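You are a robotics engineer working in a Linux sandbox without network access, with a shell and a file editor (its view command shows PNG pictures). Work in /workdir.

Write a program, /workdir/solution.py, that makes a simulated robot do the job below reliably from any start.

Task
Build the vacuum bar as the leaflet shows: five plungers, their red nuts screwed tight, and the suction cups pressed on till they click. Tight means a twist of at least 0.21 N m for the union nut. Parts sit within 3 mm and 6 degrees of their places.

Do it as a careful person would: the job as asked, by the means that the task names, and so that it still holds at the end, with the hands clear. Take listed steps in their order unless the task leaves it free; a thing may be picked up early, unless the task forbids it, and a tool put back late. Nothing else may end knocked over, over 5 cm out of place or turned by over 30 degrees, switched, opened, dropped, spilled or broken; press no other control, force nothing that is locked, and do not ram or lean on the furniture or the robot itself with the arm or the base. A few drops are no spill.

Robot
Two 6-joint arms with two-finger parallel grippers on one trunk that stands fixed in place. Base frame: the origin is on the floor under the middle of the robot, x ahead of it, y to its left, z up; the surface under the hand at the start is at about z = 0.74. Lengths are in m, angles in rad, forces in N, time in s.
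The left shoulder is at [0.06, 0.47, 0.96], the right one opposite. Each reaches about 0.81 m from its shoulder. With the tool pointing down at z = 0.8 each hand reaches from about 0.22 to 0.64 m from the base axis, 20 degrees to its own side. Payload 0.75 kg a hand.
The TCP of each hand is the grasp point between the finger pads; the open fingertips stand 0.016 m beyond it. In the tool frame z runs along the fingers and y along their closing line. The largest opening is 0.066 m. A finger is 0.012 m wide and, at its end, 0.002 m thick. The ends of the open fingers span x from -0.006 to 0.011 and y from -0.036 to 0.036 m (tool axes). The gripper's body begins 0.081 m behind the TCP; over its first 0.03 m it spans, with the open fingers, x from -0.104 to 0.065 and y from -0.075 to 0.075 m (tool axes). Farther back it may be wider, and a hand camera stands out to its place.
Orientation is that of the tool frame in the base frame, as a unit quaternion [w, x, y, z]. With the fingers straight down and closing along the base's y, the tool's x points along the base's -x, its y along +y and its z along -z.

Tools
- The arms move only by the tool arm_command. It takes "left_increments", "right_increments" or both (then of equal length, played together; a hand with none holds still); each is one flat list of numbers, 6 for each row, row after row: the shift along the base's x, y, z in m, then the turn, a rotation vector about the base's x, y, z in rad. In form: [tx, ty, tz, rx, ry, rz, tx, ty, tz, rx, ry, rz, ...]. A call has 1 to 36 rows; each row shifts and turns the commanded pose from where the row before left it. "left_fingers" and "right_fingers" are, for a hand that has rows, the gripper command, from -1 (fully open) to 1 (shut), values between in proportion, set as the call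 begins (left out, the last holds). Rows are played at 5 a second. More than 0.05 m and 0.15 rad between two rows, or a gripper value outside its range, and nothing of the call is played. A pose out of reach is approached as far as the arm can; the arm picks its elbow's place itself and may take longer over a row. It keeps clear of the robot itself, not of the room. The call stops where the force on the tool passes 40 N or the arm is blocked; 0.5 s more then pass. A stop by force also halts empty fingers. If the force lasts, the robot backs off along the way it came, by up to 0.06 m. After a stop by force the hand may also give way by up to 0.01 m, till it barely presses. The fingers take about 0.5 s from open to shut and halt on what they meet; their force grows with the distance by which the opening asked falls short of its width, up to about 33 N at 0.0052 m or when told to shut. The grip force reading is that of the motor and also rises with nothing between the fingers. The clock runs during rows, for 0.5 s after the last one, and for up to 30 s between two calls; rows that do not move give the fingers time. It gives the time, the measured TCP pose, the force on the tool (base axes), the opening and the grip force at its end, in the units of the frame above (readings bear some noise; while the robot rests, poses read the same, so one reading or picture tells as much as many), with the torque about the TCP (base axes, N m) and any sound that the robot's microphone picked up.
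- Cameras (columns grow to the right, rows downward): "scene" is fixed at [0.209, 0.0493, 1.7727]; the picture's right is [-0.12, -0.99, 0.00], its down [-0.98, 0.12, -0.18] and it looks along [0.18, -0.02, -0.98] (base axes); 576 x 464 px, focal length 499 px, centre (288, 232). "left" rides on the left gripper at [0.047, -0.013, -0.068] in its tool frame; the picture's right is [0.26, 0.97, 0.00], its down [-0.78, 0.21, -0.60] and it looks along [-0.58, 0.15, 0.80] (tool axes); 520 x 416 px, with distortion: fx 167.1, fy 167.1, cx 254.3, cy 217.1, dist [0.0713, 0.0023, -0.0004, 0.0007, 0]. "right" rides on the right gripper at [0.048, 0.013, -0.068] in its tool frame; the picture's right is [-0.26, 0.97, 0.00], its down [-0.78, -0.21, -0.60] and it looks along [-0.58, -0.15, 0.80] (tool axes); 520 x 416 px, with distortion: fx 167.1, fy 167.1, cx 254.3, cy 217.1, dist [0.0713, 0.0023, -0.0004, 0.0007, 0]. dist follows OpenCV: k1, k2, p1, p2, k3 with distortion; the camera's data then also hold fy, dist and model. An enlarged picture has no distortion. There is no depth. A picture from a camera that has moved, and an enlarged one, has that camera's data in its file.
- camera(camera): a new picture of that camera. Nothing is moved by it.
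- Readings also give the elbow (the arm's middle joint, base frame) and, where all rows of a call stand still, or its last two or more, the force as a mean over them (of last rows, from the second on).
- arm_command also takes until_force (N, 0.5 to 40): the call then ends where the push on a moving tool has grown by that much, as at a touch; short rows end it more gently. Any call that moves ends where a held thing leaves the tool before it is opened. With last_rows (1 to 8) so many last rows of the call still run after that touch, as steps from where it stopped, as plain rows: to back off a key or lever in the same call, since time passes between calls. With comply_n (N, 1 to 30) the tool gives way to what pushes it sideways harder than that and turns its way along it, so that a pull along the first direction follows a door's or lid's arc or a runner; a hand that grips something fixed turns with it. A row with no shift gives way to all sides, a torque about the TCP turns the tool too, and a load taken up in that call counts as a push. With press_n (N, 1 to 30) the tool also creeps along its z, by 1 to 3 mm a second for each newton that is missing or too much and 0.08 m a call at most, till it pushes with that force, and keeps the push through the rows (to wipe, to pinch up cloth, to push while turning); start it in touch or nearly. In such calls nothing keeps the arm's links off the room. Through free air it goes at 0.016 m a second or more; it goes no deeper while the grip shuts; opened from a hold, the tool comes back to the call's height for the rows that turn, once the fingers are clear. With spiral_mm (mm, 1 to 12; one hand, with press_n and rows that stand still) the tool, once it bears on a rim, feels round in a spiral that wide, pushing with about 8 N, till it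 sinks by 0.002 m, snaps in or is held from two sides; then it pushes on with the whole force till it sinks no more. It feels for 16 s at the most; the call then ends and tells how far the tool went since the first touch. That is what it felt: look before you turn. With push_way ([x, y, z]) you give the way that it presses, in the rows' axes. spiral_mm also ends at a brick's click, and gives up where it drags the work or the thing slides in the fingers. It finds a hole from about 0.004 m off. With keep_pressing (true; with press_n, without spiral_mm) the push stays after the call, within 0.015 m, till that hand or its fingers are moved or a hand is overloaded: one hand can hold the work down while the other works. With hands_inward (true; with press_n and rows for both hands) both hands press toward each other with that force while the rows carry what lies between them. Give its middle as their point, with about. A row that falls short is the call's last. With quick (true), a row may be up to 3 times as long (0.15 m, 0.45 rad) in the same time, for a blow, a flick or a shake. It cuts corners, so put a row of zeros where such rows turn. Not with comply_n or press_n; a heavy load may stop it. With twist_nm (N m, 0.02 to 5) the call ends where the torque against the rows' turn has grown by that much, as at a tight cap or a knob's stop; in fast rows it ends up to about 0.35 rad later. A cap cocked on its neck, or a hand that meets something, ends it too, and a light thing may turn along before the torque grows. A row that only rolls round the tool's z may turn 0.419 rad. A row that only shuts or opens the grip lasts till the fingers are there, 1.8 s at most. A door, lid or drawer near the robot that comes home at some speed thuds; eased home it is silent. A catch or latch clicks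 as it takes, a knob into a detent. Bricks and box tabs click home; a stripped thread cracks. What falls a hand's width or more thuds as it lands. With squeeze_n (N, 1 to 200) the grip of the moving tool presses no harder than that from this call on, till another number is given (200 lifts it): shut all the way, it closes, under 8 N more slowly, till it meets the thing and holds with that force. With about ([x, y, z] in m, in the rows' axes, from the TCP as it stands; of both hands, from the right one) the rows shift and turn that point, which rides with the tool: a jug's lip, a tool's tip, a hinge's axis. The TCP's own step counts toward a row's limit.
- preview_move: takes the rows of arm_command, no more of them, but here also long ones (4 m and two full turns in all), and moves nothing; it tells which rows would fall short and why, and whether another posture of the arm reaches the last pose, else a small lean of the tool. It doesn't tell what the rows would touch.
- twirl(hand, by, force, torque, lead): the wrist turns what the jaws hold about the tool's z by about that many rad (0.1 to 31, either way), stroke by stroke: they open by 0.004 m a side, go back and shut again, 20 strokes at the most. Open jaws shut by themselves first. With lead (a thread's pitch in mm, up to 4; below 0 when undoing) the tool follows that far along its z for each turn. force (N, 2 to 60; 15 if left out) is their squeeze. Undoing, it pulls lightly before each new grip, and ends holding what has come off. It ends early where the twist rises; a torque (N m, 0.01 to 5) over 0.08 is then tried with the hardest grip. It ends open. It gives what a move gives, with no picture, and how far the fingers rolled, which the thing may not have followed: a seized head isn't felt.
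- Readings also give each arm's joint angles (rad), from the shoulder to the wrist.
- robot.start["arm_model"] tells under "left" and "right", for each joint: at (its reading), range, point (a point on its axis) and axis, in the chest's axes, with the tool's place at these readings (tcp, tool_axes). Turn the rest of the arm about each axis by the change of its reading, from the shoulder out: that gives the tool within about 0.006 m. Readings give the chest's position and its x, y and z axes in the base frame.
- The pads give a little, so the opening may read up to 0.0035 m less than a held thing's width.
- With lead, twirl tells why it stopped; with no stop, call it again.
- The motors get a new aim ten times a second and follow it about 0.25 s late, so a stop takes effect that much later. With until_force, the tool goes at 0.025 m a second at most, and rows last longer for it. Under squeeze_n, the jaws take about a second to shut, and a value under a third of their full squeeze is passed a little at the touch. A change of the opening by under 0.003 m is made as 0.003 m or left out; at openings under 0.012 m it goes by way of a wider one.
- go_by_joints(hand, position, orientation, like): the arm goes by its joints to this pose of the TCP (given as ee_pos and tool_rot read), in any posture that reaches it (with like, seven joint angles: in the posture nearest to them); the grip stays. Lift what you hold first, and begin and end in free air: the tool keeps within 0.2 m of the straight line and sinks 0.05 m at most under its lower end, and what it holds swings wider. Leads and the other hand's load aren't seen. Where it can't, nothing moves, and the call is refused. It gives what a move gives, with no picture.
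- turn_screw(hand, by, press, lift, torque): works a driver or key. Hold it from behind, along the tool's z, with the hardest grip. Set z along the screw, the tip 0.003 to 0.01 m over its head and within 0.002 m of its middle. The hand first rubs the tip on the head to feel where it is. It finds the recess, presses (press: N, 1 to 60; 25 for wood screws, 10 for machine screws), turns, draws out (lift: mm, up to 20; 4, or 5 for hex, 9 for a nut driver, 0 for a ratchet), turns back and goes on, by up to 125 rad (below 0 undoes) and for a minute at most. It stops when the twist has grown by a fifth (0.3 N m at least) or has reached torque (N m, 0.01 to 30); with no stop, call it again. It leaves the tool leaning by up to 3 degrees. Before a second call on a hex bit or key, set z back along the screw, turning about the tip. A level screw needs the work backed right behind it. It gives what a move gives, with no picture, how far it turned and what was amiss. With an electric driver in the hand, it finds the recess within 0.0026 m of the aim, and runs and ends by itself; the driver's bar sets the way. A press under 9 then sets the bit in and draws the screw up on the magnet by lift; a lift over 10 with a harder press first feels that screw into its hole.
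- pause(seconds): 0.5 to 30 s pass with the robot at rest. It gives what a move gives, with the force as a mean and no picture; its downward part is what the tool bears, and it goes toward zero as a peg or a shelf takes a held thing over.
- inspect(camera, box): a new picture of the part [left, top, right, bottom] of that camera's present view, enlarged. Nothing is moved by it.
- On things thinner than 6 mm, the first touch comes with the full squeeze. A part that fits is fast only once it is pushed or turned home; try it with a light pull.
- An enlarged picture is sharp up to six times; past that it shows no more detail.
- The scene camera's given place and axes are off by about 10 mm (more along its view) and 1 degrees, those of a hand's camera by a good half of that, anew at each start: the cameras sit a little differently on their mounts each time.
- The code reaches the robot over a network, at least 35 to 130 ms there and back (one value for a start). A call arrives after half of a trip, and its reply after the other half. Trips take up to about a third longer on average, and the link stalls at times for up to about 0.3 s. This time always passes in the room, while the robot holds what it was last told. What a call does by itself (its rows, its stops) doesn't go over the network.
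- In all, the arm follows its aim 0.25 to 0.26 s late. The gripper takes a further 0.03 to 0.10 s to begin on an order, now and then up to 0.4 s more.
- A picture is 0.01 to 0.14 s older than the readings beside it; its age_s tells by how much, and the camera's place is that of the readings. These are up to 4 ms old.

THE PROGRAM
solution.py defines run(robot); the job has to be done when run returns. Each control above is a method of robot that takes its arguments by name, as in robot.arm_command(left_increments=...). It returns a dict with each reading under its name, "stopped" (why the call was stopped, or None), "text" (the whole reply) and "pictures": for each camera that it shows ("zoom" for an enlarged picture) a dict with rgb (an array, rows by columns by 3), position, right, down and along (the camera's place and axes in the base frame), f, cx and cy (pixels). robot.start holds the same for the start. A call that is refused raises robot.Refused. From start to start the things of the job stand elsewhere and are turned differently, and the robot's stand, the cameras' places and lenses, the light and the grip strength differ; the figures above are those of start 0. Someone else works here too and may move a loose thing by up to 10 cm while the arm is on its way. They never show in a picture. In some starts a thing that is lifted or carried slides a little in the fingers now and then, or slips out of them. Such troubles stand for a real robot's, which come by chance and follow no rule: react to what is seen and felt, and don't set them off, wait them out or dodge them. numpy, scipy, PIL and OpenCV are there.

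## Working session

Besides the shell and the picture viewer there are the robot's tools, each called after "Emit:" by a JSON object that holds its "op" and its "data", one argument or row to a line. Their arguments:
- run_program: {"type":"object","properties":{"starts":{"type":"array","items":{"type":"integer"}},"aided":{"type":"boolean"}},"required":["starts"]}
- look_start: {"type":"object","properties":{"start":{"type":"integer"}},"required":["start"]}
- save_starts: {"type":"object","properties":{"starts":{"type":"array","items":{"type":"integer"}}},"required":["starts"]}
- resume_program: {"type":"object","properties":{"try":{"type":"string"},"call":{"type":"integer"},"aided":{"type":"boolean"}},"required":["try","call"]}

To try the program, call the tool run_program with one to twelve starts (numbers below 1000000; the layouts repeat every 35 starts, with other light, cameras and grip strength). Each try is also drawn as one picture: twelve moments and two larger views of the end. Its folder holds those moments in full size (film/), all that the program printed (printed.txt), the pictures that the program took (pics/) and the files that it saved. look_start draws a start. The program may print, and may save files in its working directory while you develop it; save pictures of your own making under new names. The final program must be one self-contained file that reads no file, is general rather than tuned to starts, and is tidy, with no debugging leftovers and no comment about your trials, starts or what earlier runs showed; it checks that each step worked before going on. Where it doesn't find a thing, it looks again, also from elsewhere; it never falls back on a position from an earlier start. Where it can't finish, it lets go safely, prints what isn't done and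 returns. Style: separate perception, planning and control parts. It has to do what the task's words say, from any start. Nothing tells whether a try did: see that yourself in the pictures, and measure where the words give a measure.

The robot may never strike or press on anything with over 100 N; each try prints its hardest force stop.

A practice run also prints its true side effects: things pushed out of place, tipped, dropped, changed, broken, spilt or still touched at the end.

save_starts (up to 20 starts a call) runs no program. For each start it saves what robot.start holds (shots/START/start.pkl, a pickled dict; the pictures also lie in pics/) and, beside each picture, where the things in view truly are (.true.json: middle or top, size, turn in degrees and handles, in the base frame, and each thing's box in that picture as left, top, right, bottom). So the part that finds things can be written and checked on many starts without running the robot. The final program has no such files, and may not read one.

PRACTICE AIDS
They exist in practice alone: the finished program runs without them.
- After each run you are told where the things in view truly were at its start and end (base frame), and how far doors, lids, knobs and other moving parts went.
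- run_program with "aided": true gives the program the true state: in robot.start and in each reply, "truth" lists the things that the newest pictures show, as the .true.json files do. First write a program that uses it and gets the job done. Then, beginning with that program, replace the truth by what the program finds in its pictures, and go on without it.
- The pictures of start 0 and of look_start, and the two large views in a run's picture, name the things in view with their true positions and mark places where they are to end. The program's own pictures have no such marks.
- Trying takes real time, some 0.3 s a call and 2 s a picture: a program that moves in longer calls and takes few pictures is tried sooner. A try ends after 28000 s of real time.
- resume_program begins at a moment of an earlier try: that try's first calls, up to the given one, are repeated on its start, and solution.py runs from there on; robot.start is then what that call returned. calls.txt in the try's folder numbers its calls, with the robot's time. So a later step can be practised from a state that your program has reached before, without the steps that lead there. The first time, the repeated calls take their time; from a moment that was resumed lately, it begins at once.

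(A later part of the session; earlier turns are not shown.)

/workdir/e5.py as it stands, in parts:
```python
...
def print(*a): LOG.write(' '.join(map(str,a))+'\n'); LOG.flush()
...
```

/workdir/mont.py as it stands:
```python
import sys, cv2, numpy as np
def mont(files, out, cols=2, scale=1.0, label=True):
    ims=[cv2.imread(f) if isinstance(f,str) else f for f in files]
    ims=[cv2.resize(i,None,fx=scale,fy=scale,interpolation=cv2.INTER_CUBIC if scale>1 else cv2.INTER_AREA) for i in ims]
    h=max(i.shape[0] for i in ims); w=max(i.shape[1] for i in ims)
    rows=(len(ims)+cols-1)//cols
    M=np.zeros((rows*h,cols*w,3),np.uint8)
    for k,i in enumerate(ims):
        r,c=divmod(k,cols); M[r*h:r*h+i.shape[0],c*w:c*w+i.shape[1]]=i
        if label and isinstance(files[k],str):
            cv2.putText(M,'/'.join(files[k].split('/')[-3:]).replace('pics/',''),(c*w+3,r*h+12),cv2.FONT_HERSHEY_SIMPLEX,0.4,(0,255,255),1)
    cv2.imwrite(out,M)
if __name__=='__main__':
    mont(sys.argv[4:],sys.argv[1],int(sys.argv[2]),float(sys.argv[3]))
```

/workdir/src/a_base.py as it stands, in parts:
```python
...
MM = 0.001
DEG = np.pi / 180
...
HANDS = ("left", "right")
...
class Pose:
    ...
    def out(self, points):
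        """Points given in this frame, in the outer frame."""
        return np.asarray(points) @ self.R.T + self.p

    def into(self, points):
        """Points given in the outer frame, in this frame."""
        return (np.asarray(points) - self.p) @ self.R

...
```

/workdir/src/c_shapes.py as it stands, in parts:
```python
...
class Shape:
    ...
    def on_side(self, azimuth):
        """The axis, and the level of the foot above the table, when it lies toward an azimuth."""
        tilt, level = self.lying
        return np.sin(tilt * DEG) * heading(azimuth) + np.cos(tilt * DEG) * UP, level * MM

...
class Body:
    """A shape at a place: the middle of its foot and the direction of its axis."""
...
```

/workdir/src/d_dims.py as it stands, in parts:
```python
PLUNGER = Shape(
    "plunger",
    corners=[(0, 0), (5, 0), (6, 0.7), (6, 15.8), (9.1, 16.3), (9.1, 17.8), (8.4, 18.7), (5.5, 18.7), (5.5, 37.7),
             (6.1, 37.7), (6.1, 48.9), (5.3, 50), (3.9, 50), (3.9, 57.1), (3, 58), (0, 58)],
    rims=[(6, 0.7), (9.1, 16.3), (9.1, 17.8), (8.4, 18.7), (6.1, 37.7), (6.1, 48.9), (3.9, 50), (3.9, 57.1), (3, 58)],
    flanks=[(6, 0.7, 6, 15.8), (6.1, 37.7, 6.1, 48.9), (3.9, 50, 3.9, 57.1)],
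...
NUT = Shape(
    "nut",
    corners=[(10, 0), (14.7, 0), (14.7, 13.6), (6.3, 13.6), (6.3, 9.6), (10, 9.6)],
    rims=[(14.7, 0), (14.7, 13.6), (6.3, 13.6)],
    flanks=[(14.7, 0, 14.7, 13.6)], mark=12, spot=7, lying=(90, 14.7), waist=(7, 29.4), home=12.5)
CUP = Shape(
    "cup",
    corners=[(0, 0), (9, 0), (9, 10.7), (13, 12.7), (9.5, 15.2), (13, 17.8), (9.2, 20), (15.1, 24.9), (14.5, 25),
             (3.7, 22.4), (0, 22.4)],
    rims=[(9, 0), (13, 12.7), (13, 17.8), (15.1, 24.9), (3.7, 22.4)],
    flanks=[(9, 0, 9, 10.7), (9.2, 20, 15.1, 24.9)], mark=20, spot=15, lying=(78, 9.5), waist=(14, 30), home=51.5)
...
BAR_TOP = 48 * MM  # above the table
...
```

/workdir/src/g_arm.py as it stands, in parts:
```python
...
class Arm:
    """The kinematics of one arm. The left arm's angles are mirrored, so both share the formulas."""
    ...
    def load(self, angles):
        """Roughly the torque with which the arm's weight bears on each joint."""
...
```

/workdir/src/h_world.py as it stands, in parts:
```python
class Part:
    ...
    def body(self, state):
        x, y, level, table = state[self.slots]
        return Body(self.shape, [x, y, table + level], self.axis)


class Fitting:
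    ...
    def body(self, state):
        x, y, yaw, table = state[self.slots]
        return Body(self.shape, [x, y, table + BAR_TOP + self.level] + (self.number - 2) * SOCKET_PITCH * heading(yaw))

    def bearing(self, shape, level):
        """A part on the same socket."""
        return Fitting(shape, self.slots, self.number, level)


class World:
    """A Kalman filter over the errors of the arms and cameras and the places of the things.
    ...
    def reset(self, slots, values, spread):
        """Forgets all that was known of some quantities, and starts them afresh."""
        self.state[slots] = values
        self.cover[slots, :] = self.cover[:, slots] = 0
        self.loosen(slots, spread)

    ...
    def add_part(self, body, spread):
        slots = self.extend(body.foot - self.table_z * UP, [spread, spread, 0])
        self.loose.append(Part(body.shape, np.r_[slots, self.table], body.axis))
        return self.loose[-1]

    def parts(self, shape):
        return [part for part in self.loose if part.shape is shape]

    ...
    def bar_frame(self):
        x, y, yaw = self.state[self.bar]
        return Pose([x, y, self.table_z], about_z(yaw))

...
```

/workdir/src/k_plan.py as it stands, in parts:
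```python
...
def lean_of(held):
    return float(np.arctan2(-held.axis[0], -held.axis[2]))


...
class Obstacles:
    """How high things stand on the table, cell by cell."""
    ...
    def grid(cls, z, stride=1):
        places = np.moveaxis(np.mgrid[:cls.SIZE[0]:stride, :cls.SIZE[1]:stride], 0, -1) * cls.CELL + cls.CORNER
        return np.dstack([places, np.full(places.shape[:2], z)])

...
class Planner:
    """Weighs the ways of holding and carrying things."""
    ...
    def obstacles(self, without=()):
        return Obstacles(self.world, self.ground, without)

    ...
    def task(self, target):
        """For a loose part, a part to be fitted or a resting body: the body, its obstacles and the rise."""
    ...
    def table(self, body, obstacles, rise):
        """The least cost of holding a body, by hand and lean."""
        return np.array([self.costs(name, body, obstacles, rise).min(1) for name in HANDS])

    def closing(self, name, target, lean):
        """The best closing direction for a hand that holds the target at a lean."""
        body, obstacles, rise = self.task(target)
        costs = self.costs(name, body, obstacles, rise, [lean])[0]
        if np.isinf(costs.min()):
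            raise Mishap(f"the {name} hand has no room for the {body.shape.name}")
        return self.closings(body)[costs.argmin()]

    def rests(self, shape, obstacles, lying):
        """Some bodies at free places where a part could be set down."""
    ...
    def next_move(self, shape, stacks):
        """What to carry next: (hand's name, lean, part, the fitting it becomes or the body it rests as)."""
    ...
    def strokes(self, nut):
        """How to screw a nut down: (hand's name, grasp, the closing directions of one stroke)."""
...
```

```bash
cd /workdir && cat src/p_skills.py src/z_job.py harness.py offline.py dev.py py
```

```text
# ======================================================================
# Control: the skills of one hand
# ======================================================================

class Worker:
    """One hand with its camera. Each skill checks its outcome, and raises Mishap if it failed."""
    THREAD_PITCH = 1.5 * MM
    SNUG, TIGHT = 0.15, 0.34  # N m as read; the second leaves room for the joint's friction
    CUP_SQUEEZE = 12  # newtons, which leave a cup round

    def __init__(self, robot, world, planner, name):
        self.world, self.planner, self.name = world, planner, name
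        self.hand = Hand(robot, world, name)
        self.eye = Eye(robot, world, self.hand)
        self.side = 1 if name == "left" else -1
        self.parked = False

    # ---- getting about

    def travel(self, goal, down=True, **options):
        """Goes up, across, and then, unless told not to, down to a pose."""
        hand, start = self.hand, self.hand.pose
        self.parked = False
        step = start.step_to(goal)
        if down and length(step[:2]) < 0.02 and length(step[3:]) < 0.1:
            hand.move(goal, **options)
            return
        route = self.planner.route(self.name, start, goal, hand.held)
        path = hand.line(start, hand.arm.pose(route[0])) + list(route[1:])
        hand.play(path + hand.line(hand.arm.pose(route[-1]), goal) * down, rest=1, **options)

    def rise(self):
        self.travel(self.hand.pose, down=False)

    def park(self):
        if not self.parked:
            self.travel(Pose([0.3, self.side * 0.52, 1.05], pointing(0, 0.2)))
            self.parked = True

    def view_pose(self, x, y, azimuth, tilt, distance):
        """The pose that points at a spot of the table; y and the azimuth count toward the hand's own side."""
        R = pointing(self.side * azimuth * DEG, tilt * DEG)
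        return self.hand.arm.within_reach(Pose([x, self.side * y, TABLE_Z] - distance * R[:, 2], R))

    # ---- taking and setting down

    def confirm(self, part):
        """Measures a loose part if it should show, and forgets it if it isn't there."""
        if self.eye.shows(part) and not self.eye.sight(part):
            self.world.loose.remove(part)
            raise Mishap(f"a {part.shape.name} isn't where it was")

    def pick(self, part, lean):
        world, hand, shape = self.world, self.hand, part.shape

        def goal(height=0.0):
            pose = hold_pose(grasp_of(shape, lean), world.body(part), closing)
            return above_table(pose, world.table_z).shifted(height * UP)

        closing = self.planner.closing(self.name, part, lean)
        self.travel(goal(), down=False, gap=shape.grip_width + FINGER_ROOM)
        self.eye.scan()
        self.confirm(part)
        closing = self.planner.closing(self.name, part, lean)
        for height in (40 * MM, 4 * MM):
            self.travel(goal(height))
            self.confirm(part)
        hand.settle(goal(), 1.2 * MM)
        hand.grip(0, rest=6 if shape is CUP else 3, squeeze_n=self.CUP_SQUEEZE if shape is CUP else 200)
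        if not -10 * MM < hand.gap - shape.grip_width < 2 * MM:
            world.unsettle(part, 10 * MM)
            raise Mishap(f"the fingers missed a {shape.name}")
        hand.held = world.body(part).seen_from(hand.pose)
        world.loose.remove(part)
        self.rise()
        self.check_held()

    def holding(self):
        return self.hand.held is not None and self.hand.gap > self.hand.held.shape.grip_width / 2

    def check_held(self):
        if not self.holding():
            raise Mishap(f"a {self.hand.held.shape.name} slipped out")
        self.eye.sight_held()

    def release(self):
        """Takes the load off the arm, and opens the fingers."""
        hand = self.hand
        hand.move(hand.pose, push=0)
        hand.grip(min(hand.gap + FINGER_ROOM + 2 * MM, MAX_GAP), squeeze_n=200)
        hand.held = None

    def set_down(self, rest):
        """Leaves the held part on the table as a given body."""
        hand = self.hand

        def goal(height):
            return above_table(hold_pose(hand.held, rest, closing), self.world.table_z).shifted(height * UP)

        closing = self.planner.closing(self.name, rest, lean_of(hand.held))
        self.travel(goal(15 * MM))
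        self.check_held()
        hand.settle(goal(3 * MM), 2 * MM)
        hand.move(goal(-2 * MM), 2 * MM, push=0)
        left = hand.held.placed_by(hand.pose)
        self.release()
        part = self.world.add_part(Body(rest.shape, np.r_[left.foot[:2], rest.foot[2]], rest.axis), 3 * MM)
        self.rise()
        self.confirm(part)

    # ---- fitting

    def level(self, fitting):
        """How high the held part's foot is above the bar."""
        return self.hand.pose.out(self.hand.held.foot)[2] - self.world.body(fitting).foot[2] + fitting.level

    def line_up(self, mark, goal):
        """Brings the held part to a goal above the socket, correcting by what the camera sees."""
        for _ in range(4):
            self.hand.move(goal())
            if not self.holding() or not self.eye.sight_both(mark):
                raise Mishap(f"lost sight of a {mark.shape.name} or of the part above it")
            if length(self.hand.miss(goal(), self.hand.held.foot)[:2]) < 0.9 * MM:
                return

    def fit(self, fitting):
        """Puts the held part on its socket."""
        world, hand, shape = self.world, self.hand, fitting.shape
        stack = world.stacks[fitting.number]
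        mark = stack[:2][-1]
        top = mark.level + mark.shape.height

        def goal(level):
            return hold_pose(hand.held, world.body(fitting.bearing(shape, level)), closing)

        for _ in range(2):
            closing = self.planner.closing(self.name, fitting, lean_of(hand.held))
            self.travel(goal(top + 45 * MM))
            self.check_held()
            if self.eye.sight(mark):
                break
            self.eye.scan(with_bar=True)
        else:
            raise Mishap("the bar isn't where it was")
        closing = self.planner.closing(self.name, fitting, lean_of(hand.held))
        self.travel(goal(top + 15 * MM))
        self.eye.sight_both(mark)
        lower = {PLUNGER: self.lower_plunger, NUT: self.lower_nut, CUP: self.lower_cup}[shape]
        for _ in range(5):
            self.line_up(mark, lambda: goal(top + 3.5 * MM))
            entered = lower(fitting, goal, top)
            world.unsettle(mark, 1 * MM)
            if entered:
                break
        else:
            raise Mishap(f"a {shape.name} wouldn't go on")
        self.release()
        stack.append(fitting)
        self.check_seat(fitting)
        self.rise()

    def lower_plunger(self, fitting, goal, top):
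        self.hand.move(goal(top - 8 * MM), 3 * MM, push=0)
        if self.level(fitting) > top - 4 * MM:
            return False
        self.hand.move(goal(PLUNGER.home), 4 * MM, push=1)
        return self.level(fitting) < PLUNGER.home + 5 * MM

    def lower_nut(self, fitting, goal, top):
        """Passes the plunger's tip, centres the nut once more for the sleeve, and goes on down to the thread."""
        hand, plunger = self.hand, self.world.stacks[fitting.number][1]
        hand.move(goal(top - 14.5 * MM), 4 * MM, push=0)
        if self.level(fitting) > top - 11 * MM:
            return False
        for _ in range(3):
            self.eye.sight_both(plunger)
            if length(hand.miss(goal(top), hand.held.foot)[:2]) > 0.7 * MM:
                hand.move(goal(top - 15 * MM))
            hand.move(goal(top - 26 * MM), 3 * MM, push=0)
            if self.level(fitting) < top - 22 * MM:
                hand.move(goal(NUT.home + 6 * MM), 5 * MM, push=0)
                break
            hand.move(goal(top - 15 * MM), push=0)
        fitting.level = NUT.home + 5 * MM
        return True

    def lower_cup(self, fitting, goal, top):
        self.hand.move(goal(top - 6 * MM), 2 * MM, push=0)
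        return self.level(fitting) < top - 1.8 * MM and self.press_cup(goal)

    def press_cup(self, goal):
        """Pushes straight down, harder step by step, till the cup snaps home."""
        hand, trim = self.hand, np.zeros(3)
        hand.grip(0, rest=2, squeeze_n=200)
        for force in range(6, 25, 3):
            hand.move(goal(CUP.home).shifted(trim), push=force)
            if hand.heard("snap") or hand.heard("click"):
                return True
            trim += 0.6 * hand.miss(goal(CUP.home), PINCH) * [1, 1, 0]
        return False

    def check_seat(self, fitting):
        """Looks at how a part sits on its socket, and notes its level. Returns its tilt."""
        home = fitting.shape.home
        for _ in range(2):
            seat = self.eye.seat_of(fitting, home, home + (32 if fitting.shape is NUT else 8) * MM)
            if seat:
                if fitting.shape is NUT:
                    fitting.level = max(seat[0], home)
                return seat
            self.hand.move(self.hand.pose.shifted(35 * MM * UP))
        return None

    # ---- screwing

    def tighten(self, nut, grasp, closings):
        """Screws a nut down, stroke by stroke, till the wrist feels it tight."""
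        hand, gap = self.hand, NUT.grip_width + FINGER_ROOM - 3 * MM
        first, last = closings[0], closings[-1]

        def goal(closing, sink=0.0):
            return hold_pose(grasp, self.world.body(nut.bearing(NUT, nut.level - sink)), closing)

        def closing_now():
            return (first + last) / 2 + wrap(azimuth_of(hand.pose.R[:, 1]) - (first + last) / 2)

        def arc(start, end, sinking):
            turns = np.linspace(start, end, int(abs(end - start) / 0.135) + 2)[1:]
            return [hand.arm.angles(goal(turn, sinking * (first - turn) * self.THREAD_PITCH / (2 * np.pi)))
                    for turn in turns]

        self.travel(goal(first, -45 * MM), gap=gap)
        turned, snug = 0.0, False
        while turned < 7 * 2 * np.pi:
            if not self.check_seat(nut):
                raise Mishap("a nut isn't seen on its socket")
            hand.settle(goal(first), 1.5 * MM)
            hand.grip(0, squeeze_n=200)
            if abs(hand.gap - NUT.grip_width) > 3 * MM:
                raise Mishap("the fingers missed a nut")
            closing, idle = first, 0
            while closing > last + 0.08:
                if snug:
                    hand.play(arc(closing, max(closing - 0.1, last), 1), push=1)
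                    idle = idle + 1 if hand.twist < self.SNUG else 0
                    snug = idle < 4
                else:
                    snug = not hand.play(arc(closing, last, 1), push=1, twist_nm=self.SNUG)
                    snug |= hand.twist > self.SNUG
                if snug and self.feels_tight():
                    self.release()
                    self.world.unsettle(nut, 1.5 * MM)
                    self.check_seat(nut)
                    self.rise()
                    return
                closing = min(closing_now(), closing - 0.04)
            turned += first - closing
            self.world.unsettle(nut, 1.5 * MM)
            hand.play(arc(closing, closing, 0) * 3 + arc(closing, first, 0), gap=gap)
        raise Mishap("a nut doesn't get tight")

    def feels_tight(self):
        twists = [self.hand.twist]
        while len(twists) < 3 and np.mean(twists) > self.TIGHT - 0.04:
            self.hand.grip(None, rest=1)
            twists.append(self.hand.twist)
        return len(twists) == 3 and np.mean(twists) > self.TIGHT

    # ---- after a mishap

    def get_clear(self):
        """Lets go of anything that is fixed, and lifts the hand."""
        if not self.holding():
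            self.hand.held = None
            if self.hand.gap < NUT.grip_width + 3 * MM and not self.parked:
                self.release()
        if not self.parked:
            self.rise()


# ======================================================================
# The job
# ======================================================================

class Job:
    """Follows the leaflet: all plungers, then all nuts, then all cups."""
    # (x, y, azimuth, tilt, distance) for either hand: the first ones for the survey, the others for searching
    VIEWS = [(0.53, 0.1, 0, 25, 0.32), (0.36, 0.1, -30, 10, 0.25), (0.62, 0.12, -35, 30, 0.27),
             (0.6, 0.33, -60, 25, 0.25), (0.38, 0.35, 30, 10, 0.25)]
    SEARCH_VIEWS = [(0.55, 0.5, 0, 10, 0.24), (0.42, 0.5, -70, 15, 0.24), (0.28, 0.28, -50, 0, 0.24),
                    (0.45, 0.25, 60, 0, 0.24), (0.3, 0.0, -90, 15, 0.24), (0.5, -0.05, -50, 35, 0.26),
                    (0.68, 0.25, -20, 30, 0.26), (0.5, 0.42, 80, 10, 0.24)]
    MISHAPS_ALLOWED = 30

    def __init__(self, robot):
        self.world = World({name: Arm(robot.start, name) for name in HANDS})
        self.planner = Planner(self.world)
        self.workers = {name: Worker(robot, self.world, self.planner, name) for name in HANDS}
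        self.tight = set()  # numbers of the sockets whose nuts are tight
        self.mishaps = 0

    def use(self, name):
        """The worker of that name, with the other one out of its way."""
        for worker in self.workers.values():
            if worker.name != name:
                worker.park()
        return self.workers[name]

    def survey(self):
        for name in HANDS:
            worker = self.use(name)
            for number, view in enumerate(self.VIEWS):
                worker.travel(worker.view_pose(*view))
                if number == 0:
                    worker.eye.calibrate()
                worker.eye.scan(with_bar=number == 0)

    def search(self, found):
        """Looks from one place after another, the nearest first, till a test is passed."""
        for worker in sorted(self.workers.values(), key=lambda worker: worker.parked):
            views = [worker.view_pose(*view) for view in self.VIEWS + self.SEARCH_VIEWS]
            if not worker.parked and not found():
                worker.eye.scan(with_bar=True)
            while views and not found():
                self.use(worker.name)
                worker.travel(views.pop(np.argmin([length(view.p - worker.hand.pose.p) for view in views])))
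                worker.eye.scan(with_bar=True)
        return found()

    def step(self):
        """Does the next thing that is to be done. False if nothing is left."""
        world = self.world
        if not self.search(lambda: world.bar_known):
            raise Unfinished("the bar isn't to be seen")
        for stack in world.stacks:
            if len(stack) == 3 and stack[2].number not in self.tight:
                name, grasp, closings = self.planner.strokes(stack[2])
                self.use(name).tighten(stack[2], grasp, closings)
                self.tight.add(stack[2].number)
                return True
        for count, shape in enumerate((PLUNGER, NUT, CUP), 1):
            stacks = [stack for stack in world.stacks if len(stack) == count]
            if stacks:
                self.carry(shape, stacks)
                return True
        return False

    def carry(self, shape, stacks):
        if not self.search(lambda: not self.world.missing(shape)) and not self.world.parts(shape):
            raise Unfinished(f"a {shape.name} isn't to be seen")
        name, lean, part, target = self.planner.next_move(shape, stacks)
        worker = self.use(name)
        worker.pick(part, lean)
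        if isinstance(target, Fitting):
            worker.fit(target)
        else:
            worker.set_down(target)

    def recover(self):
        """Gets both hands clear and empty."""
        for worker in self.workers.values():
            worker.get_clear()
            if worker.hand.held:
                worker.set_down(self.planner.nearest_rest(worker.name, worker.hand.held))

    def build(self):
        self.survey()
        troubled = False
        while True:
            try:
                if troubled:
                    self.recover()
                troubled = False
                if not self.step():
                    return
                self.planner.unrest /= 2
            except Mishap as mishap:
                print("Going on after:", mishap)
                troubled = True
                self.mishaps += 1
                self.planner.unrest += 1
                if self.mishaps > self.MISHAPS_ALLOWED:
                    raise Unfinished(mishap)

    def finish(self):
        self.recover()
        for worker in self.workers.values():
            worker.park()


def run(robot):
    job = Job(robot)
    try:
        job.build()
    except Unfinished as reason:
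        print("Not done:", reason)
    job.finish()
# ---------------- development harness ----------------
import pickle, time, traceback, os, sys
np.set_printoptions(precision=1, suppress=True, linewidth=220, formatter={'float': lambda v: '%.1f' % v})
_LOG = open('out.txt', 'w')
CALLS = [0]
def log(*a):
    _LOG.write('[%d] ' % CALLS[0] + ' '.join(('%.2f' % v if isinstance(v, float) else str(v)) for v in a) + '\n'); _LOG.flush()
class Spy:
    def __init__(s, robot):
        s.robot = robot; s.start = robot.start; s.Refused = robot.Refused; s.f = open('log.pkl', 'wb'); s.truth = robot.start.get('truth')
        pickle.dump(('start', {}, robot.start), s.f)
    def __getattr__(s, name):
        if name.startswith('__'): raise AttributeError(name)
        def call(**kw):
            r = getattr(s.robot, name)(**kw); CALLS[0] += 1
            q = dict(r); q['pictures'] = {c: {k: v for k, v in p.items() if k != 'rgb'} for c, p in r.get('pictures', {}).items()}
            pickle.dump((name, kw, q), s.f); s.f.flush()
            if r.get('truth'): s.truth = r['truth']
            return r
        return call
def overlay(view, bodies, hidden=None, size=300, text=''):
    px = [Outline(view, b, hidden).pixels for b in bodies]; A = np.vstack(px)
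    if not len(A): return
    c = (A.min(0) + A.max(0)) / 2; r = (A.max(0) - A.min(0)).max() * 0.65 + 8
    s = size / 2 / r; M = np.array([[-s, 0, size / 2 + s * c[0]], [0, -s, size / 2 + s * c[1]]])
    im = cv2.warpAffine((255 * (view.rgb[..., ::-1] / 255.) ** 0.75).astype(np.uint8), M, (size, size), flags=cv2.INTER_CUBIC)
    for p in -A * s + M[:, 2]: cv2.circle(im, tuple(np.round(p * 16).astype(int)), 10, (255, 0, 255), -1, cv2.LINE_AA, 4)
    cv2.putText(im, text, (2, 12), 0, 0.42, (0, 255, 255), 1, cv2.LINE_AA)
    return im
_locate = locate
_N = [0]
def locate(view, guesses, reach, depth_spread, lean_spread=0.0, hidden=None, **kw):
    fit = _locate(view, guesses, reach, depth_spread, lean_spread, hidden, **kw)
    if fit is not None and view.f > 200:
        _N[0] += 1
        im = overlay(view, [fit.body], hidden, text='%d %s %.2f %.2f' % (CALLS[0], fit.body.shape.name, fit.score, fit.share))
        if im is not None: cv2.imwrite('fit_%04d_%04d.jpg' % (CALLS[0], _N[0]), im)
    return fit
def show(hand, tag='', goal=None):
    r = hand.reply; P = hand.pose
    e = '' if goal is None else 'miss %s %s' % (P.step_to(goal)[:3] * 1000, P.step_to(goal)[3:] / DEG)
    log(tag, hand.name[0], 'p', P.p * 1000, e, 'F', hand.reading('contact_force'), 'Tz %.2f' % (hand.reading('wrist_torque') @ P.R[:, 2]), 'gap %.1f' % (hand.gap * 1000), 'gf', r[hand.name + '_finger_force'], r['stopped'] or '', *[k + '=' + str(v) for k, v in r.items() if not k.startswith(('left_', 'right_', 'chest', 'pictures', 'text', 'stopped', 'truth', 'left joints', 'right joints', 'arm_model'))])
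class _Keep(pickle.Pickler):
    def persistent_id(s, o):
        if isinstance(o, Spy): return 'robot'
        if isinstance(o, Shape): return o.name
    def reducer_override(s, o):
        if isinstance(o, type) and globals().get(o.__name__) is o and o.__module__ == __name__: return (eval, ('__import__("builtins").SOL[%r]' % o.__name__,))
        return NotImplemented
def checkpoint(obj, tag):
    with open('state_%d.pkl' % CALLS[0], 'wb') as f: _Keep(f).dump((CALLS[0], obj))
    log('CHECKPOINT', tag)
def restore(path, robot):
    import builtins; builtins.SOL = globals()
    u = pickle.Unpickler(open(path, 'rb'))
    class U(pickle.Unpickler):
        def persistent_load(s, k): return robot if k == 'robot' else {x.name: x for x in (PLUNGER, NUT, CUP, SOCKET)}[k]
    CALLS[0], obj = U(open(path, 'rb')).load()
    return obj
def guarded(f):
    def run(robot):
        try: f(Spy(robot))
        except Exception: log('CRASH', traceback.format_exc()); print('crash')
    return run
exec(open('/workdir/dev.py').read())
import os
def load(run):
    L=[]; f=open(f'/workdir/runs/{run}/log.pkl','rb')
    while True:
        try: L.append(pickle.load(f))
        except EOFError: break
    return L
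class Replay:
    """gives back logged pictures"""
    def __init__(s,run):
        s.run=run; s.L=load(run); s.start=s.L[0][2]
        files=sorted(glob.glob(f'/workdir/runs/{run}/pics/*.png'),key=lambda p:int(os.path.basename(p).split('_')[0])); files=[p for p in files if not os.path.basename(p).startswith('000')]
        idx=[i for i,l in enumerate(s.L) if i and l[2].get('pictures')]
        s.files=dict(zip(idx,files)); assert len(idx)==len(files),(len(idx),len(files))
    def view(s,i):
        p=dict(list(s.L[i][2]['pictures'].values())[0]); p['rgb']=cv2.imread(s.files[i])[...,::-1]; return View(p)
    def reply(s,i):
        while 'left_ee_pos' not in s.L[i][2]: i-=1
        return s.L[i][2]
import glob,pickle,json,time
for f in sorted(glob.glob('/workdir/src/[a-y]_*.py')): exec(compile(open(f).read(),f,'exec'))
np.set_printoptions(precision=2,suppress=True,linewidth=200)
from mont import mont
def draw(view,bodies,hidden=None,crop=True,size=460,gain=0.75):
    px=[Outline(view,b,hidden).pixels for b in bodies]; A=np.vstack(px) if px else np.zeros((0,2))
    if crop and len(A): c=(A.min(0)+A.max(0))/2; r=(A.max(0)-A.min(0)).max()*0.6+6
    else: c=view.size/2; r=view.size.max()/2
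    s=size/2/r; M=np.array([[s,0,size/2-s*c[0]],[0,s,size/2-s*c[1]]])
    im=cv2.warpAffine((255*(view.rgb[...,::-1]/255.)**gain).astype(np.uint8),M,(size,size),flags=cv2.INTER_CUBIC)
    for p in A*s+M[:,2]: cv2.circle(im,tuple(np.round(p*16).astype(int)),14,(255,0,255),-1,cv2.LINE_AA,4)
    return im
#!/bin/sh
cd /workdir; OMP_NUM_THREADS=1 PYTHONPATH=/workdir:$PYTHONPATH exec python3 "$@"
```

```bash
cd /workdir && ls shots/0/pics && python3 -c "
import json
t=json.load(open('shots/3/pics/000_scene.true.json'))
print(type(t))
for x in (t if isinstance(t,list) else t['things']): print(x)
" | cut -c1-260; cat x1.py | head -60
```

```text
000_left.json
000_left.png
000_left.true.json
000_right.json
000_right.png
000_right.true.json
000_scene.json
000_scene.png
000_scene.true.json
<class 'dict'>
{'name': 'vacuum bar', 'centre': [0.548, 0.151, 0.773], 'size': [0.366, 0.09, 0.066], 'yaw': 104.0, 'tilt': 0, 'foot_top_z': [0.74, 0.806], 'box': [184, 163, 280, 299]}
{'name': 'spring plunger', 'centre': [0.413, 0.305, 0.748], 'size': [0.018, 0.018, 0.058], 'yaw': -13.0, 'tilt': 96, 'foot_top_z': [0.734, 0.761], 'box': [257, 296, 272, 323]}
{'name': 'spring plunger', 'centre': [0.451, 0.532, 0.769], 'size': [0.018, 0.018, 0.058], 'yaw': 134.0, 'tilt': 0, 'foot_top_z': [0.74, 0.798], 'box': [151, 385, 167, 418]}
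{'name': 'spring plunger', 'centre': [0.358, 0.225, 0.769], 'size': [0.018, 0.018, 0.058], 'yaw': -55.0, 'tilt': 0, 'foot_top_z': [0.74, 0.798], 'box': [312, 263, 323, 293]}
{'name': 'spring plunger', 'centre': [0.62, 0.492, 0.769], 'size': [0.018, 0.018, 0.058], 'yaw': -95.0, 'tilt': 0, 'foot_top_z': [0.74, 0.798], 'box': [70, 322, 86, 354]}
{'name': 'spring plunger', 'centre': [0.413, 0.368, 0.748], 'size': [0.018, 0.018, 0.058], 'yaw': -146.0, 'tilt': 96, 'foot_top_z': [0.734, 0.761], 'box': [235, 322, 255, 350]}
{'name': 'union nut', 'centre': [0.407, 0.178, 0.747], 'size': [0.03, 0.029, 0.014], 'yaw': -78.0, 'tilt': 0, 'foot_top_z': [0.74, 0.754], 'box': [293, 254, 311, 271]}
{'name': 'suction cup', 'centre': [0.537, -0.145, 0.752], 'size': [0.03, 0.03, 0.025], 'yaw': -143.0, 'tilt': 0, 'foot_top_z': [0.74, 0.765], 'box': [301, 150, 315, 165]}
{'name': 'union nut', 'centre': [0.415, 0.112, 0.747], 'size': [0.03, 0.029, 0.014], 'yaw': 58.0, 'tilt': 0, 'foot_top_z': [0.74, 0.754], 'box': [304, 232, 321, 248]}
{'name': 'suction cup', 'centre': [0.465, -0.124, 0.752], 'size': [0.03, 0.03, 0.025], 'yaw': -109.0, 'tilt': 0, 'foot_top_z': [0.74, 0.765], 'box': [328, 161, 342, 177]}
{'name': 'union nut', 'centre': [0.307, -0.051, 0.747], 'size': [0.03, 0.029, 0.014], 'yaw': -7.0, 'tilt': 0, 'foot_top_z': [0.74, 0.754], 'box': [389, 200, 405, 215]}
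{'name': 'suction cup', 'centre': [0.393, -0.129, 0.752], 'size': [0.03, 0.03, 0.025], 'yaw': -9.0, 'tilt': 0, 'foot_top_z': [0.74, 0.765], 'box': [361, 167, 376, 183]}
{'name': 'union nut', 'centre': [0.303, 0.084, 0.747], 'size': [0.03, 0.029, 0.014], 'yaw': -134.0, 'tilt': 0, 'foot_top_z': [0.74, 0.754], 'box': [368, 239, 386, 256]}
{'name': 'suction cup', 'centre': [0.41, -0.03, 0.752], 'size': [0.03, 0.03, 0.025], 'yaw': -171.0, 'tilt': 0, 'foot_top_z': [0.74, 0.765], 'box': [336, 189, 351, 206]}
{'name': 'union nut', 'centre': [0.306, 0.16, 0.747], 'size': [0.03, 0.029, 0.014], 'yaw': 79.0, 'tilt': 0, 'foot_top_z': [0.74, 0.754], 'box': [352, 264, 370, 282]}
{'name': 'suction cup', 'centre': [0.31, -0.127, 0.752], 'size': [0.03, 0.03, 0.025], 'yaw': 0.0, 'tilt': 0, 'foot_top_z': [0.74, 0.765], 'box': [400, 177, 415, 193]}
def view_pose(side, x, y, azimuth, tilt, distance=0.3):
    R = pointing(side * azimuth * DEG, tilt * DEG)
    return Pose(np.array([x, side * y, TABLE_Z]) - distance * R[:, 2], R)
def go(hand, pose):
    hand.play([hand.readings_at(pose)], rest=2)
def setup(robot):
    world = World({name: Arm(robot.start, name) for name in HANDS})
    hands = {name: Hand(robot, world, name) for name in HANDS}
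    eyes = {name: Eye(robot, world, hands[name]) for name in HANDS}
    return world, hands, eyes
def park(hand):
    side = 1 if hand.name == 'left' else -1
    go(hand, Pose([0.33, side * 0.5, 1.05], pointing(0, 0.2)))
def survey(world, hands, eyes):
    park(hands['right'])
    for name, side in (('left', 1), ('right', -1)):
        hand, eye = hands[name], eyes[name]
        for k, spec in enumerate([(0.53, 0.1, 0, 25, 0.32), (0.36, 0.1, -30, 10, 0.25), (0.62, 0.12, -35, 30, 0.27), (0.6, 0.33, -60, 25, 0.25), (0.38, 0.35, 30, 10, 0.25)]):
            goal = view_pose(side, *spec); go(hand, goal); show(hand, 'view', goal)
            if k == 0: log('calib', eye.calibrate(), world.state[world.slots[name][12:15]] * 1000)
            view = eye.wide()
            if k == 0 or not world.bar_known: log('bar', eye.sight_bar(view), world.state[world.bar] * [1000, 1000, 1 / DEG])
            t = time.process_time(); eye.scan(view)
            log('scan', ''.join(p.shape.name[0] for p in world.loose), 'cpu', time.process_time() - t, 'off', world.state[world.slots[name][:6]] / DEG, 'table', world.table_z * 1000)
        park(hand)
def report(world, truth):
    names = {'spring plunger': PLUNGER, 'union nut': NUT, 'suction cup': CUP}
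    for p in world.loose:
        b = world.body(p); c = b.point(b.shape.height / 2)
        T = [np.array(t['centre']) for t in truth if names.get(t['name']) is p.shape]
        log(p.shape.name, c * 1000, b.axis, min((c - t for t in T), key=length) * 1000 if T else '')
    log('bar', world.state[world.bar] * [1000, 1000, 1 / DEG], [(t['centre'], t['yaw']) for t in truth if t['name'] == 'vacuum bar'])
```

```bash
cd /workdir && cat > t_plan.py <<'EOF'
exec(open('/workdir/dev.py').read())
import sys
names = {'spring plunger': PLUNGER, 'union nut': NUT, 'suction cup': CUP}
def make(n):
    start = pickle.load(open(f'shots/{n}/start.pkl','rb'))
    world = World({name: Arm(start, name) for name in HANDS})
    things = json.load(open(f'shots/{n}/pics/000_scene.true.json'))['things']
    for t in things:
        if t['name']=='vacuum bar':
            world.reset(world.bar, [t['centre'][0], t['centre'][1], (t['yaw']%180)*DEG], [.001]*3); world.bar_known=True
        elif t['name'] in names:
            s=names[t['name']]
            if t['tilt']>45:
                axis,level=s.on_side(t['yaw']*DEG); b=Body(s,np.r_[t['centre'][:2],.74+level]-axis*s.height/2*[1,1,0],axis)
            else: b=Body(s,np.r_[t['centre'][:2],.74])
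            world.add_part(b,.001)
    return world
def ground(cls, world):
    along, beyond, _ = np.moveaxis(world.bar_frame().into(cls.grid(0)) * [1, -1, 1], -1, 0)
    g=cls.grid(0)
    heights=np.where((g[...,0]<.22)|(g[...,0]>.8)|(np.abs(g[...,1])>.6),cls.FLAT_THINGS,-1.)
    heights[(np.abs(np.abs(along) - 151 * MM) < 16 * MM) & (np.abs(beyond) < 46 * MM)] = cls.FLAT_THINGS
    heights[(np.abs(along) < 185 * MM) & (np.abs(beyond) < 21 * MM)] = BAR_TOP
    return heights.astype(np.float32)
Obstacles.ground=classmethod(ground)
if __name__=='__main__':
  for n in map(int,sys.argv[1:]):
    world=make(n); planner=Planner(world); out=[]; t0=time.process_time(); tmax=0
    try:
      for count,shape in enumerate((PLUNGER,NUT,CUP),1):
        for k in range(14):
            stacks=[s for s in world.stacks if len(s)==count]
            if not stacks: break
            t=time.process_time()
            name,lean,part,target=planner.next_move(shape,stacks); tmax=max(tmax,time.process_time()-t)
            c0=planner.closing(name,part,lean)
            world.loose.remove(part)
            if isinstance(target,Fitting):
                c1=planner.closing(name,target,lean)
                world.stacks[target.number].append(target); s=f'{name[0]}{lean/DEG:.0f}>{target.number}'
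                if shape is NUT:
                    nm,g,cl=planner.strokes(target); s+=f'[{nm[0]}{lean_of(g)/DEG:.0f}:{(cl[0]-cl[-1])/DEG:.0f}]'
            else:
                world.add_part(target,.001); s=f'{name[0]}{lean/DEG:.0f}>T{"L" if target.lying else ""}'
            out.append(s)
        out.append('|')
    except Mishap as e: out.append('MISHAP '+str(e))
    print(n,world.state[world.bar]*[1,1,1/DEG],' '.join(out),'cpu %.1f max %.1f'%(time.process_time()-t0,tmax),flush=True)
EOF
(./py t_plan.py 0 1 2 3 4 5 6 7 8 9 > tmp/p0.txt 2>&1 &) ; ./py t_plan.py 10 11 12 13 14 15 16 17 18 19 > tmp/p1.txt 2>&1; sleep 5; cat tmp/p0.txt tmp/p1.txt
```

```text
0 [ 0.44  0.01 93.  ] l15>2 r5>0 l0>3 l0>4 l25>1 | r15>2[l20:160] r5>1[r0:335] l10>4[l0:330] l0>3[l0:330] r-5>0[r0:330] | r15>2 r5>1 r0>0 r30>3 l30>4 | cpu 22.1 max 1.9
1 [ 0.44 -0.07 90.  ] l15>3 l0>4 l25>2 r15>0 r15>1 | l15>3[r15:140] l10>4[l0:330] r0>0[r0:330] r0>2[r0:330] r0>1[r0:330] | r15>3 r0>0 r0>1 r0>2 MISHAP no cup can be brought to a free socket cpu 22.8 max 1.9
2 [ 0.52 -0.08 96.  ] l25>3 l10>4 r25>2 r10>1 r5>0 | r20>3[r25:90] r10>2[r20:150] l10>4[l20:145] r5>1[r0:330] r0>0[r0:330] | r20>3 l25>4 r10>2 r-5>1 r-5>0 | cpu 20.8 max 1.7
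3 [  0.55   0.15 104.  ] l-105>TL l-50>0 l95>TL l-50>1 l10>2 l0>4 l0>3 | r40>0[r45:45] l20>1[l25:105] l10>2[l0:330] l0>3[l0:335] l0>4[l0:335] | r40>0 l35>1 l20>2 r0>T l0>4 l10>3 | cpu 28.1 max 2.4
4 [ 0.49 -0.02 90.  ] l10>3 l25>2 r5>1 l0>4 r0>0 | l10>3[l20:150] r0>0[r0:330] l0>4[l0:330] r25>2[r25:125] MISHAP no nut can be brought to a free socket cpu 13.9 max 1.8
5 [ 0.5   0.08 89.  ] l25>1 l0>4 l0>3 l20>2 r30>0 | r10>0[r15:145] l30>1[l25:105] l5>4[l0:330] l0>3[l0:330] MISHAP no nut can be brought to a free socket cpu 11.9 max 1.4
6 [ 0.43  0.08 92.  ] l0>3 l5>4 l0>2 l20>1 l25>0 | l10>1[l10:160] l0>3[l0:330] l0>2[l0:330] l-5>4[l0:330] r10>0[r0:335] | r15>1 r0>0 r25>2 r0>T l0>3 r0>T l0>4 | cpu 21.7 max 1.6
7 [ 0.42  0.12 95.  ] l15>0 l5>1 l0>4 l0>3 l0>2 | r5>0[r0:330] l5>1[l0:330] l0>4[l0:330] l0>3[l0:330] l0>2[l0:330] | r10>0 r20>1 r0>T l0>4 r35>2 l20>3 | cpu 22.1 max 1.8
8 [ 0.48  0.02 91.  ] l15>2 l30>1 l5>3 r15>0 l0>4 | r20>2[l25:125] r10>1[r15:150] l5>3[l0:335] r0>0[r0:330] l-5>4[l0:330] | l20>2 r15>1 r0>0 l15>4 r40>3 | cpu 20.8 max 1.6
10 [ 0.48  0.08 91.  ] l25>1 r10>0 l5>2 l0>3 l0>4 | r25>1[l25:125] r10>0[r10:150] l5>4[l0:330] l5>3[l0:330] l25>2[l0:335] | r20>1 r10>0 l15>4 r35>2 MISHAP no cup can be brought to a free socket cpu 21.2 max 1.9
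11 [ 0.47  0.06 87.  ] l10>2 r5>0 l0>4 l25>1 l15>3 | l0>4[l0:330] r20>0[r0:330] l30>3[l0:330] l35>1[r25:140] r40>2[l0:330] | r15>1 r25>2 r0>0 l0>4 l40>3 | cpu 21.6 max 1.8
12 [ 0.49 -0.02 88.  ] l10>3 r25>1 l0>4 l30>2 r0>0 | l10>3[l20:150] r15>2[r25:125] r5>1[r0:330] l0>4[l0:330] r0>0[r0:330] | r15>2 r30>3 r5>1 r0>0 MISHAP no cup can be brought to a free socket cpu 21.0 max 1.7
13 [ 0.52  0.12 90.  ] l25>0 l15>1 l5>2 l0>3 l0>4 | r20>0[r30:110] l10>2[l0:335] l0>3[l0:330] l0>4[l0:330] r40>1[l25:125] | r20>0 l0>3 l10>4 r40>1 l25>2 | cpu 19.8 max 1.6
14 [ 0.5   0.23 91.  ] l15>0 l0>3 l0>4 l5>2 l5>1 | l15>0[l0:330] l0>4[l0:335] l0>1[l0:330] l0>2[l0:330] l-5>3[l0:330] | r40>0 l0>2 l20>1 r10>T l0>4 MISHAP no cup can be brought to a free socket cpu 21.7 max 1.6
15 [ 0.46  0.02 90.  ] l15>2 l0>3 r5>0 l0>4 l30>1 | r10>1[r0:330] l0>4[l0:335] r0>0[r0:330] l0>3[l0:330] MISHAP no nut can be brought to a free socket cpu 12.6 max 1.5
16 [ 0.48  0.04 89.  ] l15>2 l25>1 r25>0 l0>4 l20>3 | l15>2[l20:140] r5>0[r0:330] l5>3[l0:330] l0>4[l0:330] MISHAP no nut can be brought to a free socket cpu 12.1 max 1.4
17 [ 0.44 -0.07 90.  ] l10>3 r0>0 l0>4 r25>1 l30>2 | r15>3[r15:140] l0>4[l0:330] r0>2[r0:330] r-5>0[r0:330] r-5>1[r0:330] | r10>3 r0>1 r0>0 r0>2 MISHAP no cup can be brought to a free socket cpu 19.5 max 1.5
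18 [ 0.44  0.01 90.  ] l10>2 r25>0 l0>4 l25>1 l0>3 | r10>1[r0:335] l0>3[l0:330] r0>0[r0:330] l10>4[l0:330] l30>2[l15:150] | r15>2 r0>1 l0>4 r-5>0 r30>3 | cpu 21.9 max 1.9
19 [ 0.54  0.13 83.  ] r25>0 l15>1 l10>2 l0>3 l0>4 | r25>0[r35:100] l15>1[l25:120] l10>2[l10:170] l0>3[l0:330] l0>4[l0:330] | r25>0 r40>1 l10>2 r0>T l5>3 l0>4 | cpu 22.8 max 1.7
```

```bash
cd /workdir && cat tmp/p0.txt | tail -1; python3 -c "
import json,collections
for n in range(20):
    t=json.load(open(f'shots/{n}/pics/000_scene.true.json'))['things']
    print(n,dict(collections.Counter(x['name'].split()[-1] for x in t)))
"
```

```text
8 [ 0.48  0.02 91.  ] l15>2 l30>1 l5>3 r15>0 l0>4 | r20>2[l25:125] r10>1[r15:150] l5>3[l0:335] r0>0[r0:330] l-5>4[l0:330] | l20>2 r15>1 r0>0 l15>4 r40>3 | cpu 20.8 max 1.6
0 {'bar': 1, 'plunger': 5, 'nut': 5, 'cup': 5}
1 {'bar': 1, 'plunger': 5, 'nut': 5, 'cup': 5}
2 {'bar': 1, 'plunger': 5, 'nut': 5, 'cup': 5}
3 {'bar': 1, 'plunger': 5, 'nut': 5, 'cup': 5}
4 {'bar': 1, 'plunger': 5, 'nut': 5, 'cup': 5}
5 {'bar': 1, 'plunger': 5, 'nut': 5, 'cup': 5}
6 {'bar': 1, 'plunger': 5, 'nut': 5, 'cup': 5}
7 {'bar': 1, 'plunger': 5, 'nut': 5, 'cup': 5}
8 {'bar': 1, 'plunger': 5, 'nut': 5, 'cup': 5}
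9 {'bar': 1, 'plunger': 5, 'nut': 5, 'cup': 5}
10 {'bar': 1, 'plunger': 5, 'nut': 5, 'cup': 5}
11 {'bar': 1, 'plunger': 5, 'nut': 5, 'cup': 5}
12 {'bar': 1, 'plunger': 5, 'nut': 5, 'cup': 5}
13 {'bar': 1, 'plunger': 5, 'nut': 5, 'cup': 5}
14 {'bar': 1, 'plunger': 5, 'nut': 5, 'cup': 5}
15 {'bar': 1, 'plunger': 5, 'nut': 5, 'cup': 5}
16 {'bar': 1, 'plunger': 5, 'nut': 5, 'cup': 5}
17 {'bar': 1, 'plunger': 5, 'nut': 5, 'cup': 5}
18 {'bar': 1, 'plunger': 5, 'nut': 5, 'cup': 5}
19 {'bar': 1, 'plunger': 5, 'nut': 5, 'cup': 5}
```

```bash
cd /workdir && cat tmp/p0.txt | tail -1; cat > t2.py <<'EOF'
exec(open('/workdir/t_plan.py').read().replace("__name__=='__main__'","0"))
for n in (4,5,15):
    world=make(n); planner=Planner(world)
    for s in world.stacks: s.append(s[0].bearing(PLUNGER,PLUNGER.home))
    for p in world.parts(PLUNGER): world.loose.remove(p)
    print(n,world.state[world.bar])
    for p in world.parts(NUT):
        T=planner.table(*planner.task(p)); print(world.body(p).foot,[(planner.LEANS[np.isfinite(r)]/DEG).round().tolist() for r in T])
    for s in world.stacks:
        T=planner.table(*planner.task(s[0].bearing(NUT,NUT.home))); print(s[0].number,[(planner.LEANS[np.isfinite(r)]/DEG).round().tolist() for r in T])
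    print([b.foot for b in planner.rests(NUT,planner.obstacles(),False)])
EOF
./py t2.py | sed 's/\.0,/,/g' | cut -c1-250
```

```text
9 [  0.53   0.1  103.  ] r25>0 l25>1 l10>2 l0>3 l0>4 | r25>0[r35:90] l25>1[l25:75] l10>2[l15:150] l0>3[l0:330] l-5>4[l0:335] | r25>0 r40>1 l25>2 l0>3 r0>T l0>4 | cpu 22.6 max 1.9
4 [ 0.49 -0.02  1.57]
[0.33 0.33 0.74] [[-40, -35, -30, -25, -20, -15, -10, -5, 0, 5, 10, 15, 20, 25, 30, 35, 40, 45, 50.0], []]
[0.62 0.03 0.74] [[], []]
[ 0.59 -0.11  0.74] [[], [25, 30, 35.0]]
[0.39 0.12 0.74] [[-40, -35, -30, -25, -20, -15, -10, -5, 0, 5, 10, 15, 20, 25, 30, 35, 40, 45, 50.0], [-40, -35, -30, 35, 40, 45, 50.0]]
[ 0.37 -0.13  0.74] [[-40, -35, -30, 30, 35, 40, 45, 50.0], [-40, -35, -30, -25, -20, -15, -10, -5, 0, 5, 10, 15, 20, 25, 30, 35, 40, 45, 50.0]]
0 [[], [-50, -45, -40, -35, -30, -25, -20, -15, -10, -5, 0, 5, 10, 15, 20, 25, 30, 35, 40, 45, 50.0]]
1 [[-50, -45, -40, 40, 45, 50.0], [-50, -45, -40, -35, -30, -25, -20, -15, -10, -5, 0, 5, 10, 15, 20, 25, 30, 35, 40, 45, 50.0]]
2 [[-50, -45, -40, -35, -30, -25, -20, 25, 30, 35, 40, 45, 50.0], [-50, -45, -40, -35, -30, -25, -20, -15, 15, 20, 25, 30, 35, 40, 45, 50.0]]
3 [[-50, -45, -40, -35, -30, -25, -20, -15, -10, 10, 15, 20, 25, 30, 35, 40, 45, 50.0], [-50, -45, -40, -35, -30, -25, 30, 35, 40, 45, 50.0]]
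4 [[-50, -45, -40, -35, -30, -25, -20, -15, -10, -5, 0, 5, 10, 15, 20, 25, 30, 35, 40, 45, 50.0], []]
[array([0.28, 0.  , 0.74]), array([0.34, 0.  , 0.74]), array([ 0.28, -0.06,  0.74]), array([0.28, 0.06, 0.74]), array([0.31, 0.13, 0.74]), array([0.4 , 0.22, 0.74]), array([0.48, 0.47, 0.74]), array([0.46, 0.33, 0.74]), array([ 0.48, -0.47,  0.74]), 
5 [0.5  0.08 1.55]
[0.64 0.12 0.74] [[30, 35, 40, 45, 50.0], []]
[0.41 0.1  0.74] [[-40, -35, -30, -25, -20, -15, -10, -5, 0, 5, 10, 15, 20, 25, 30, 35, 40, 45, 50.0], [-40, -35, -30, 30, 35, 40, 45.0]]
[ 0.43 -0.16  0.74] [[], [-40, -35, -30, -25, -20, -15, -10, -5, 0, 5, 10, 15, 20, 25, 30, 35, 40, 45, 50.0]]
[0.4  0.22 0.74] [[-40, -35, -30, -25, -20, -15, -10, -5, 0, 5, 10, 15, 20, 25, 30, 35, 40, 45, 50.0], []]
[ 0.64 -0.07  0.74] [[], []]
0 [[-50, -45, -40, -35, -30, 30, 35, 40, 45, 50.0], [-50, -45, -40, -35, -30, -25, -20, -15, -10, 10, 15, 20, 25, 30, 35, 40, 45, 50.0]]
1 [[-50, -45, -40, -35, -30, -25, -20, -15, 20, 25, 30, 35, 40, 45, 50.0], [-50, -45, -40, -35, -30, -25, -20, 20, 25, 30, 35, 40, 45, 50.0]]
2 [[-50, -45, -40, -35, -30, -25, -20, -15, -10, -5, 5, 10, 15, 20, 25, 30, 35, 40, 45, 50.0], [-50, -45, -40, 40, 45, 50.0]]
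3 [[-50, -45, -40, -35, -30, -25, -20, -15, -10, -5, 0, 5, 10, 15, 20, 25, 30, 35, 40, 45, 50.0], []]
4 [[-50, -45, -40, -35, -30, -25, -20, -15, -10, -5, 0, 5, 10, 15, 20, 25, 30, 35, 40, 45, 50.0], []]
[array([0.26, 0.  , 0.74]), array([0.38, 0.  , 0.74]), array([ 0.3 , -0.05,  0.74]), array([0.26, 0.06, 0.74]), array([0.47, 0.38, 0.74]), array([0.48, 0.46, 0.74]), array([0.29, 0.12, 0.74]), array([0.48, 0.53, 0.74]), array([ 0.47, -0.4 ,  0.74]), 
15 [0.46 0.02 1.57]
[0.32 0.01 0.74] [[-40, -35, -30, -25, -20, -15, -10, -5, 0, 5, 10, 15, 20, 25, 30, 35, 40, 45, 50.0], [-40, -35, -30, -25, -20, -15, -10, -5, 0, 5, 10, 15, 20, 25, 30, 35, 40, 45, 50.0]]
[ 0.58 -0.21  0.74] [[], [-40, -35, -30, -25, -20, -15, -10, -5, 0, 5, 10, 15, 20, 25, 30, 35, 40, 45, 50.0]]
[ 0.37 -0.22  0.74] [[], [-40, -35, -30, -25, -20, -15, -10, -5, 0, 5, 10, 15, 20, 25, 30, 35, 40, 45, 50.0]]
[0.37 0.12 0.74] [[-40, -35, -30, -25, -20, -15, -10, -5, 0, 5, 10, 15, 20, 25, 30, 35, 40, 45, 50.0], [-40, -35, -30, 30, 35, 40, 45, 50.0]]
[0.55 0.02 0.74] [[], []]
0 [[-50, 50.0], [-50, -45, -40, -35, -30, -25, -20, -15, -10, -5, 0, 5, 10, 15, 20, 25, 30, 35, 40, 45, 50.0]]
1 [[-50, -45, -40, -35, -30, -25, 25, 30, 35, 40, 45, 50.0], [-50, -45, -40, -35, -30, -25, -20, -15, -10, -5, 0, 5, 10, 15, 20, 25, 30, 35, 40, 45, 50.0]]
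2 [[-50, -45, -40, -35, -30, -25, -20, -15, -10, 10, 15, 20, 25, 30, 35, 40, 45, 50.0], [-50, -45, -40, -35, -30, -25, -20, -15, 20, 25, 30, 35, 40, 45, 50.0]]
3 [[-50, -45, -40, -35, -30, -25, -20, -15, -10, -5, 0, 5, 10, 15, 20, 25, 30, 35, 40, 45, 50.0], [-50, -45, -40, -35, 35, 40, 45, 50.0]]
4 [[-50, -45, -40, -35, -30, -25, -20, -15, -10, -5, 0, 5, 10, 15, 20, 25, 30, 35, 40, 45, 50.0], []]
[array([0.26, 0.  , 0.74]), array([0.39, 0.  , 0.74]), array([0.28, 0.07, 0.74]), array([ 0.27, -0.06,  0.74]), array([0.47, 0.36, 0.74]), array([0.48, 0.43, 0.74]), array([0.48, 0.51, 0.74]), array([0.45, 0.3 , 0.74]), array([ 0.47, -0.39,  0.74]), 
```

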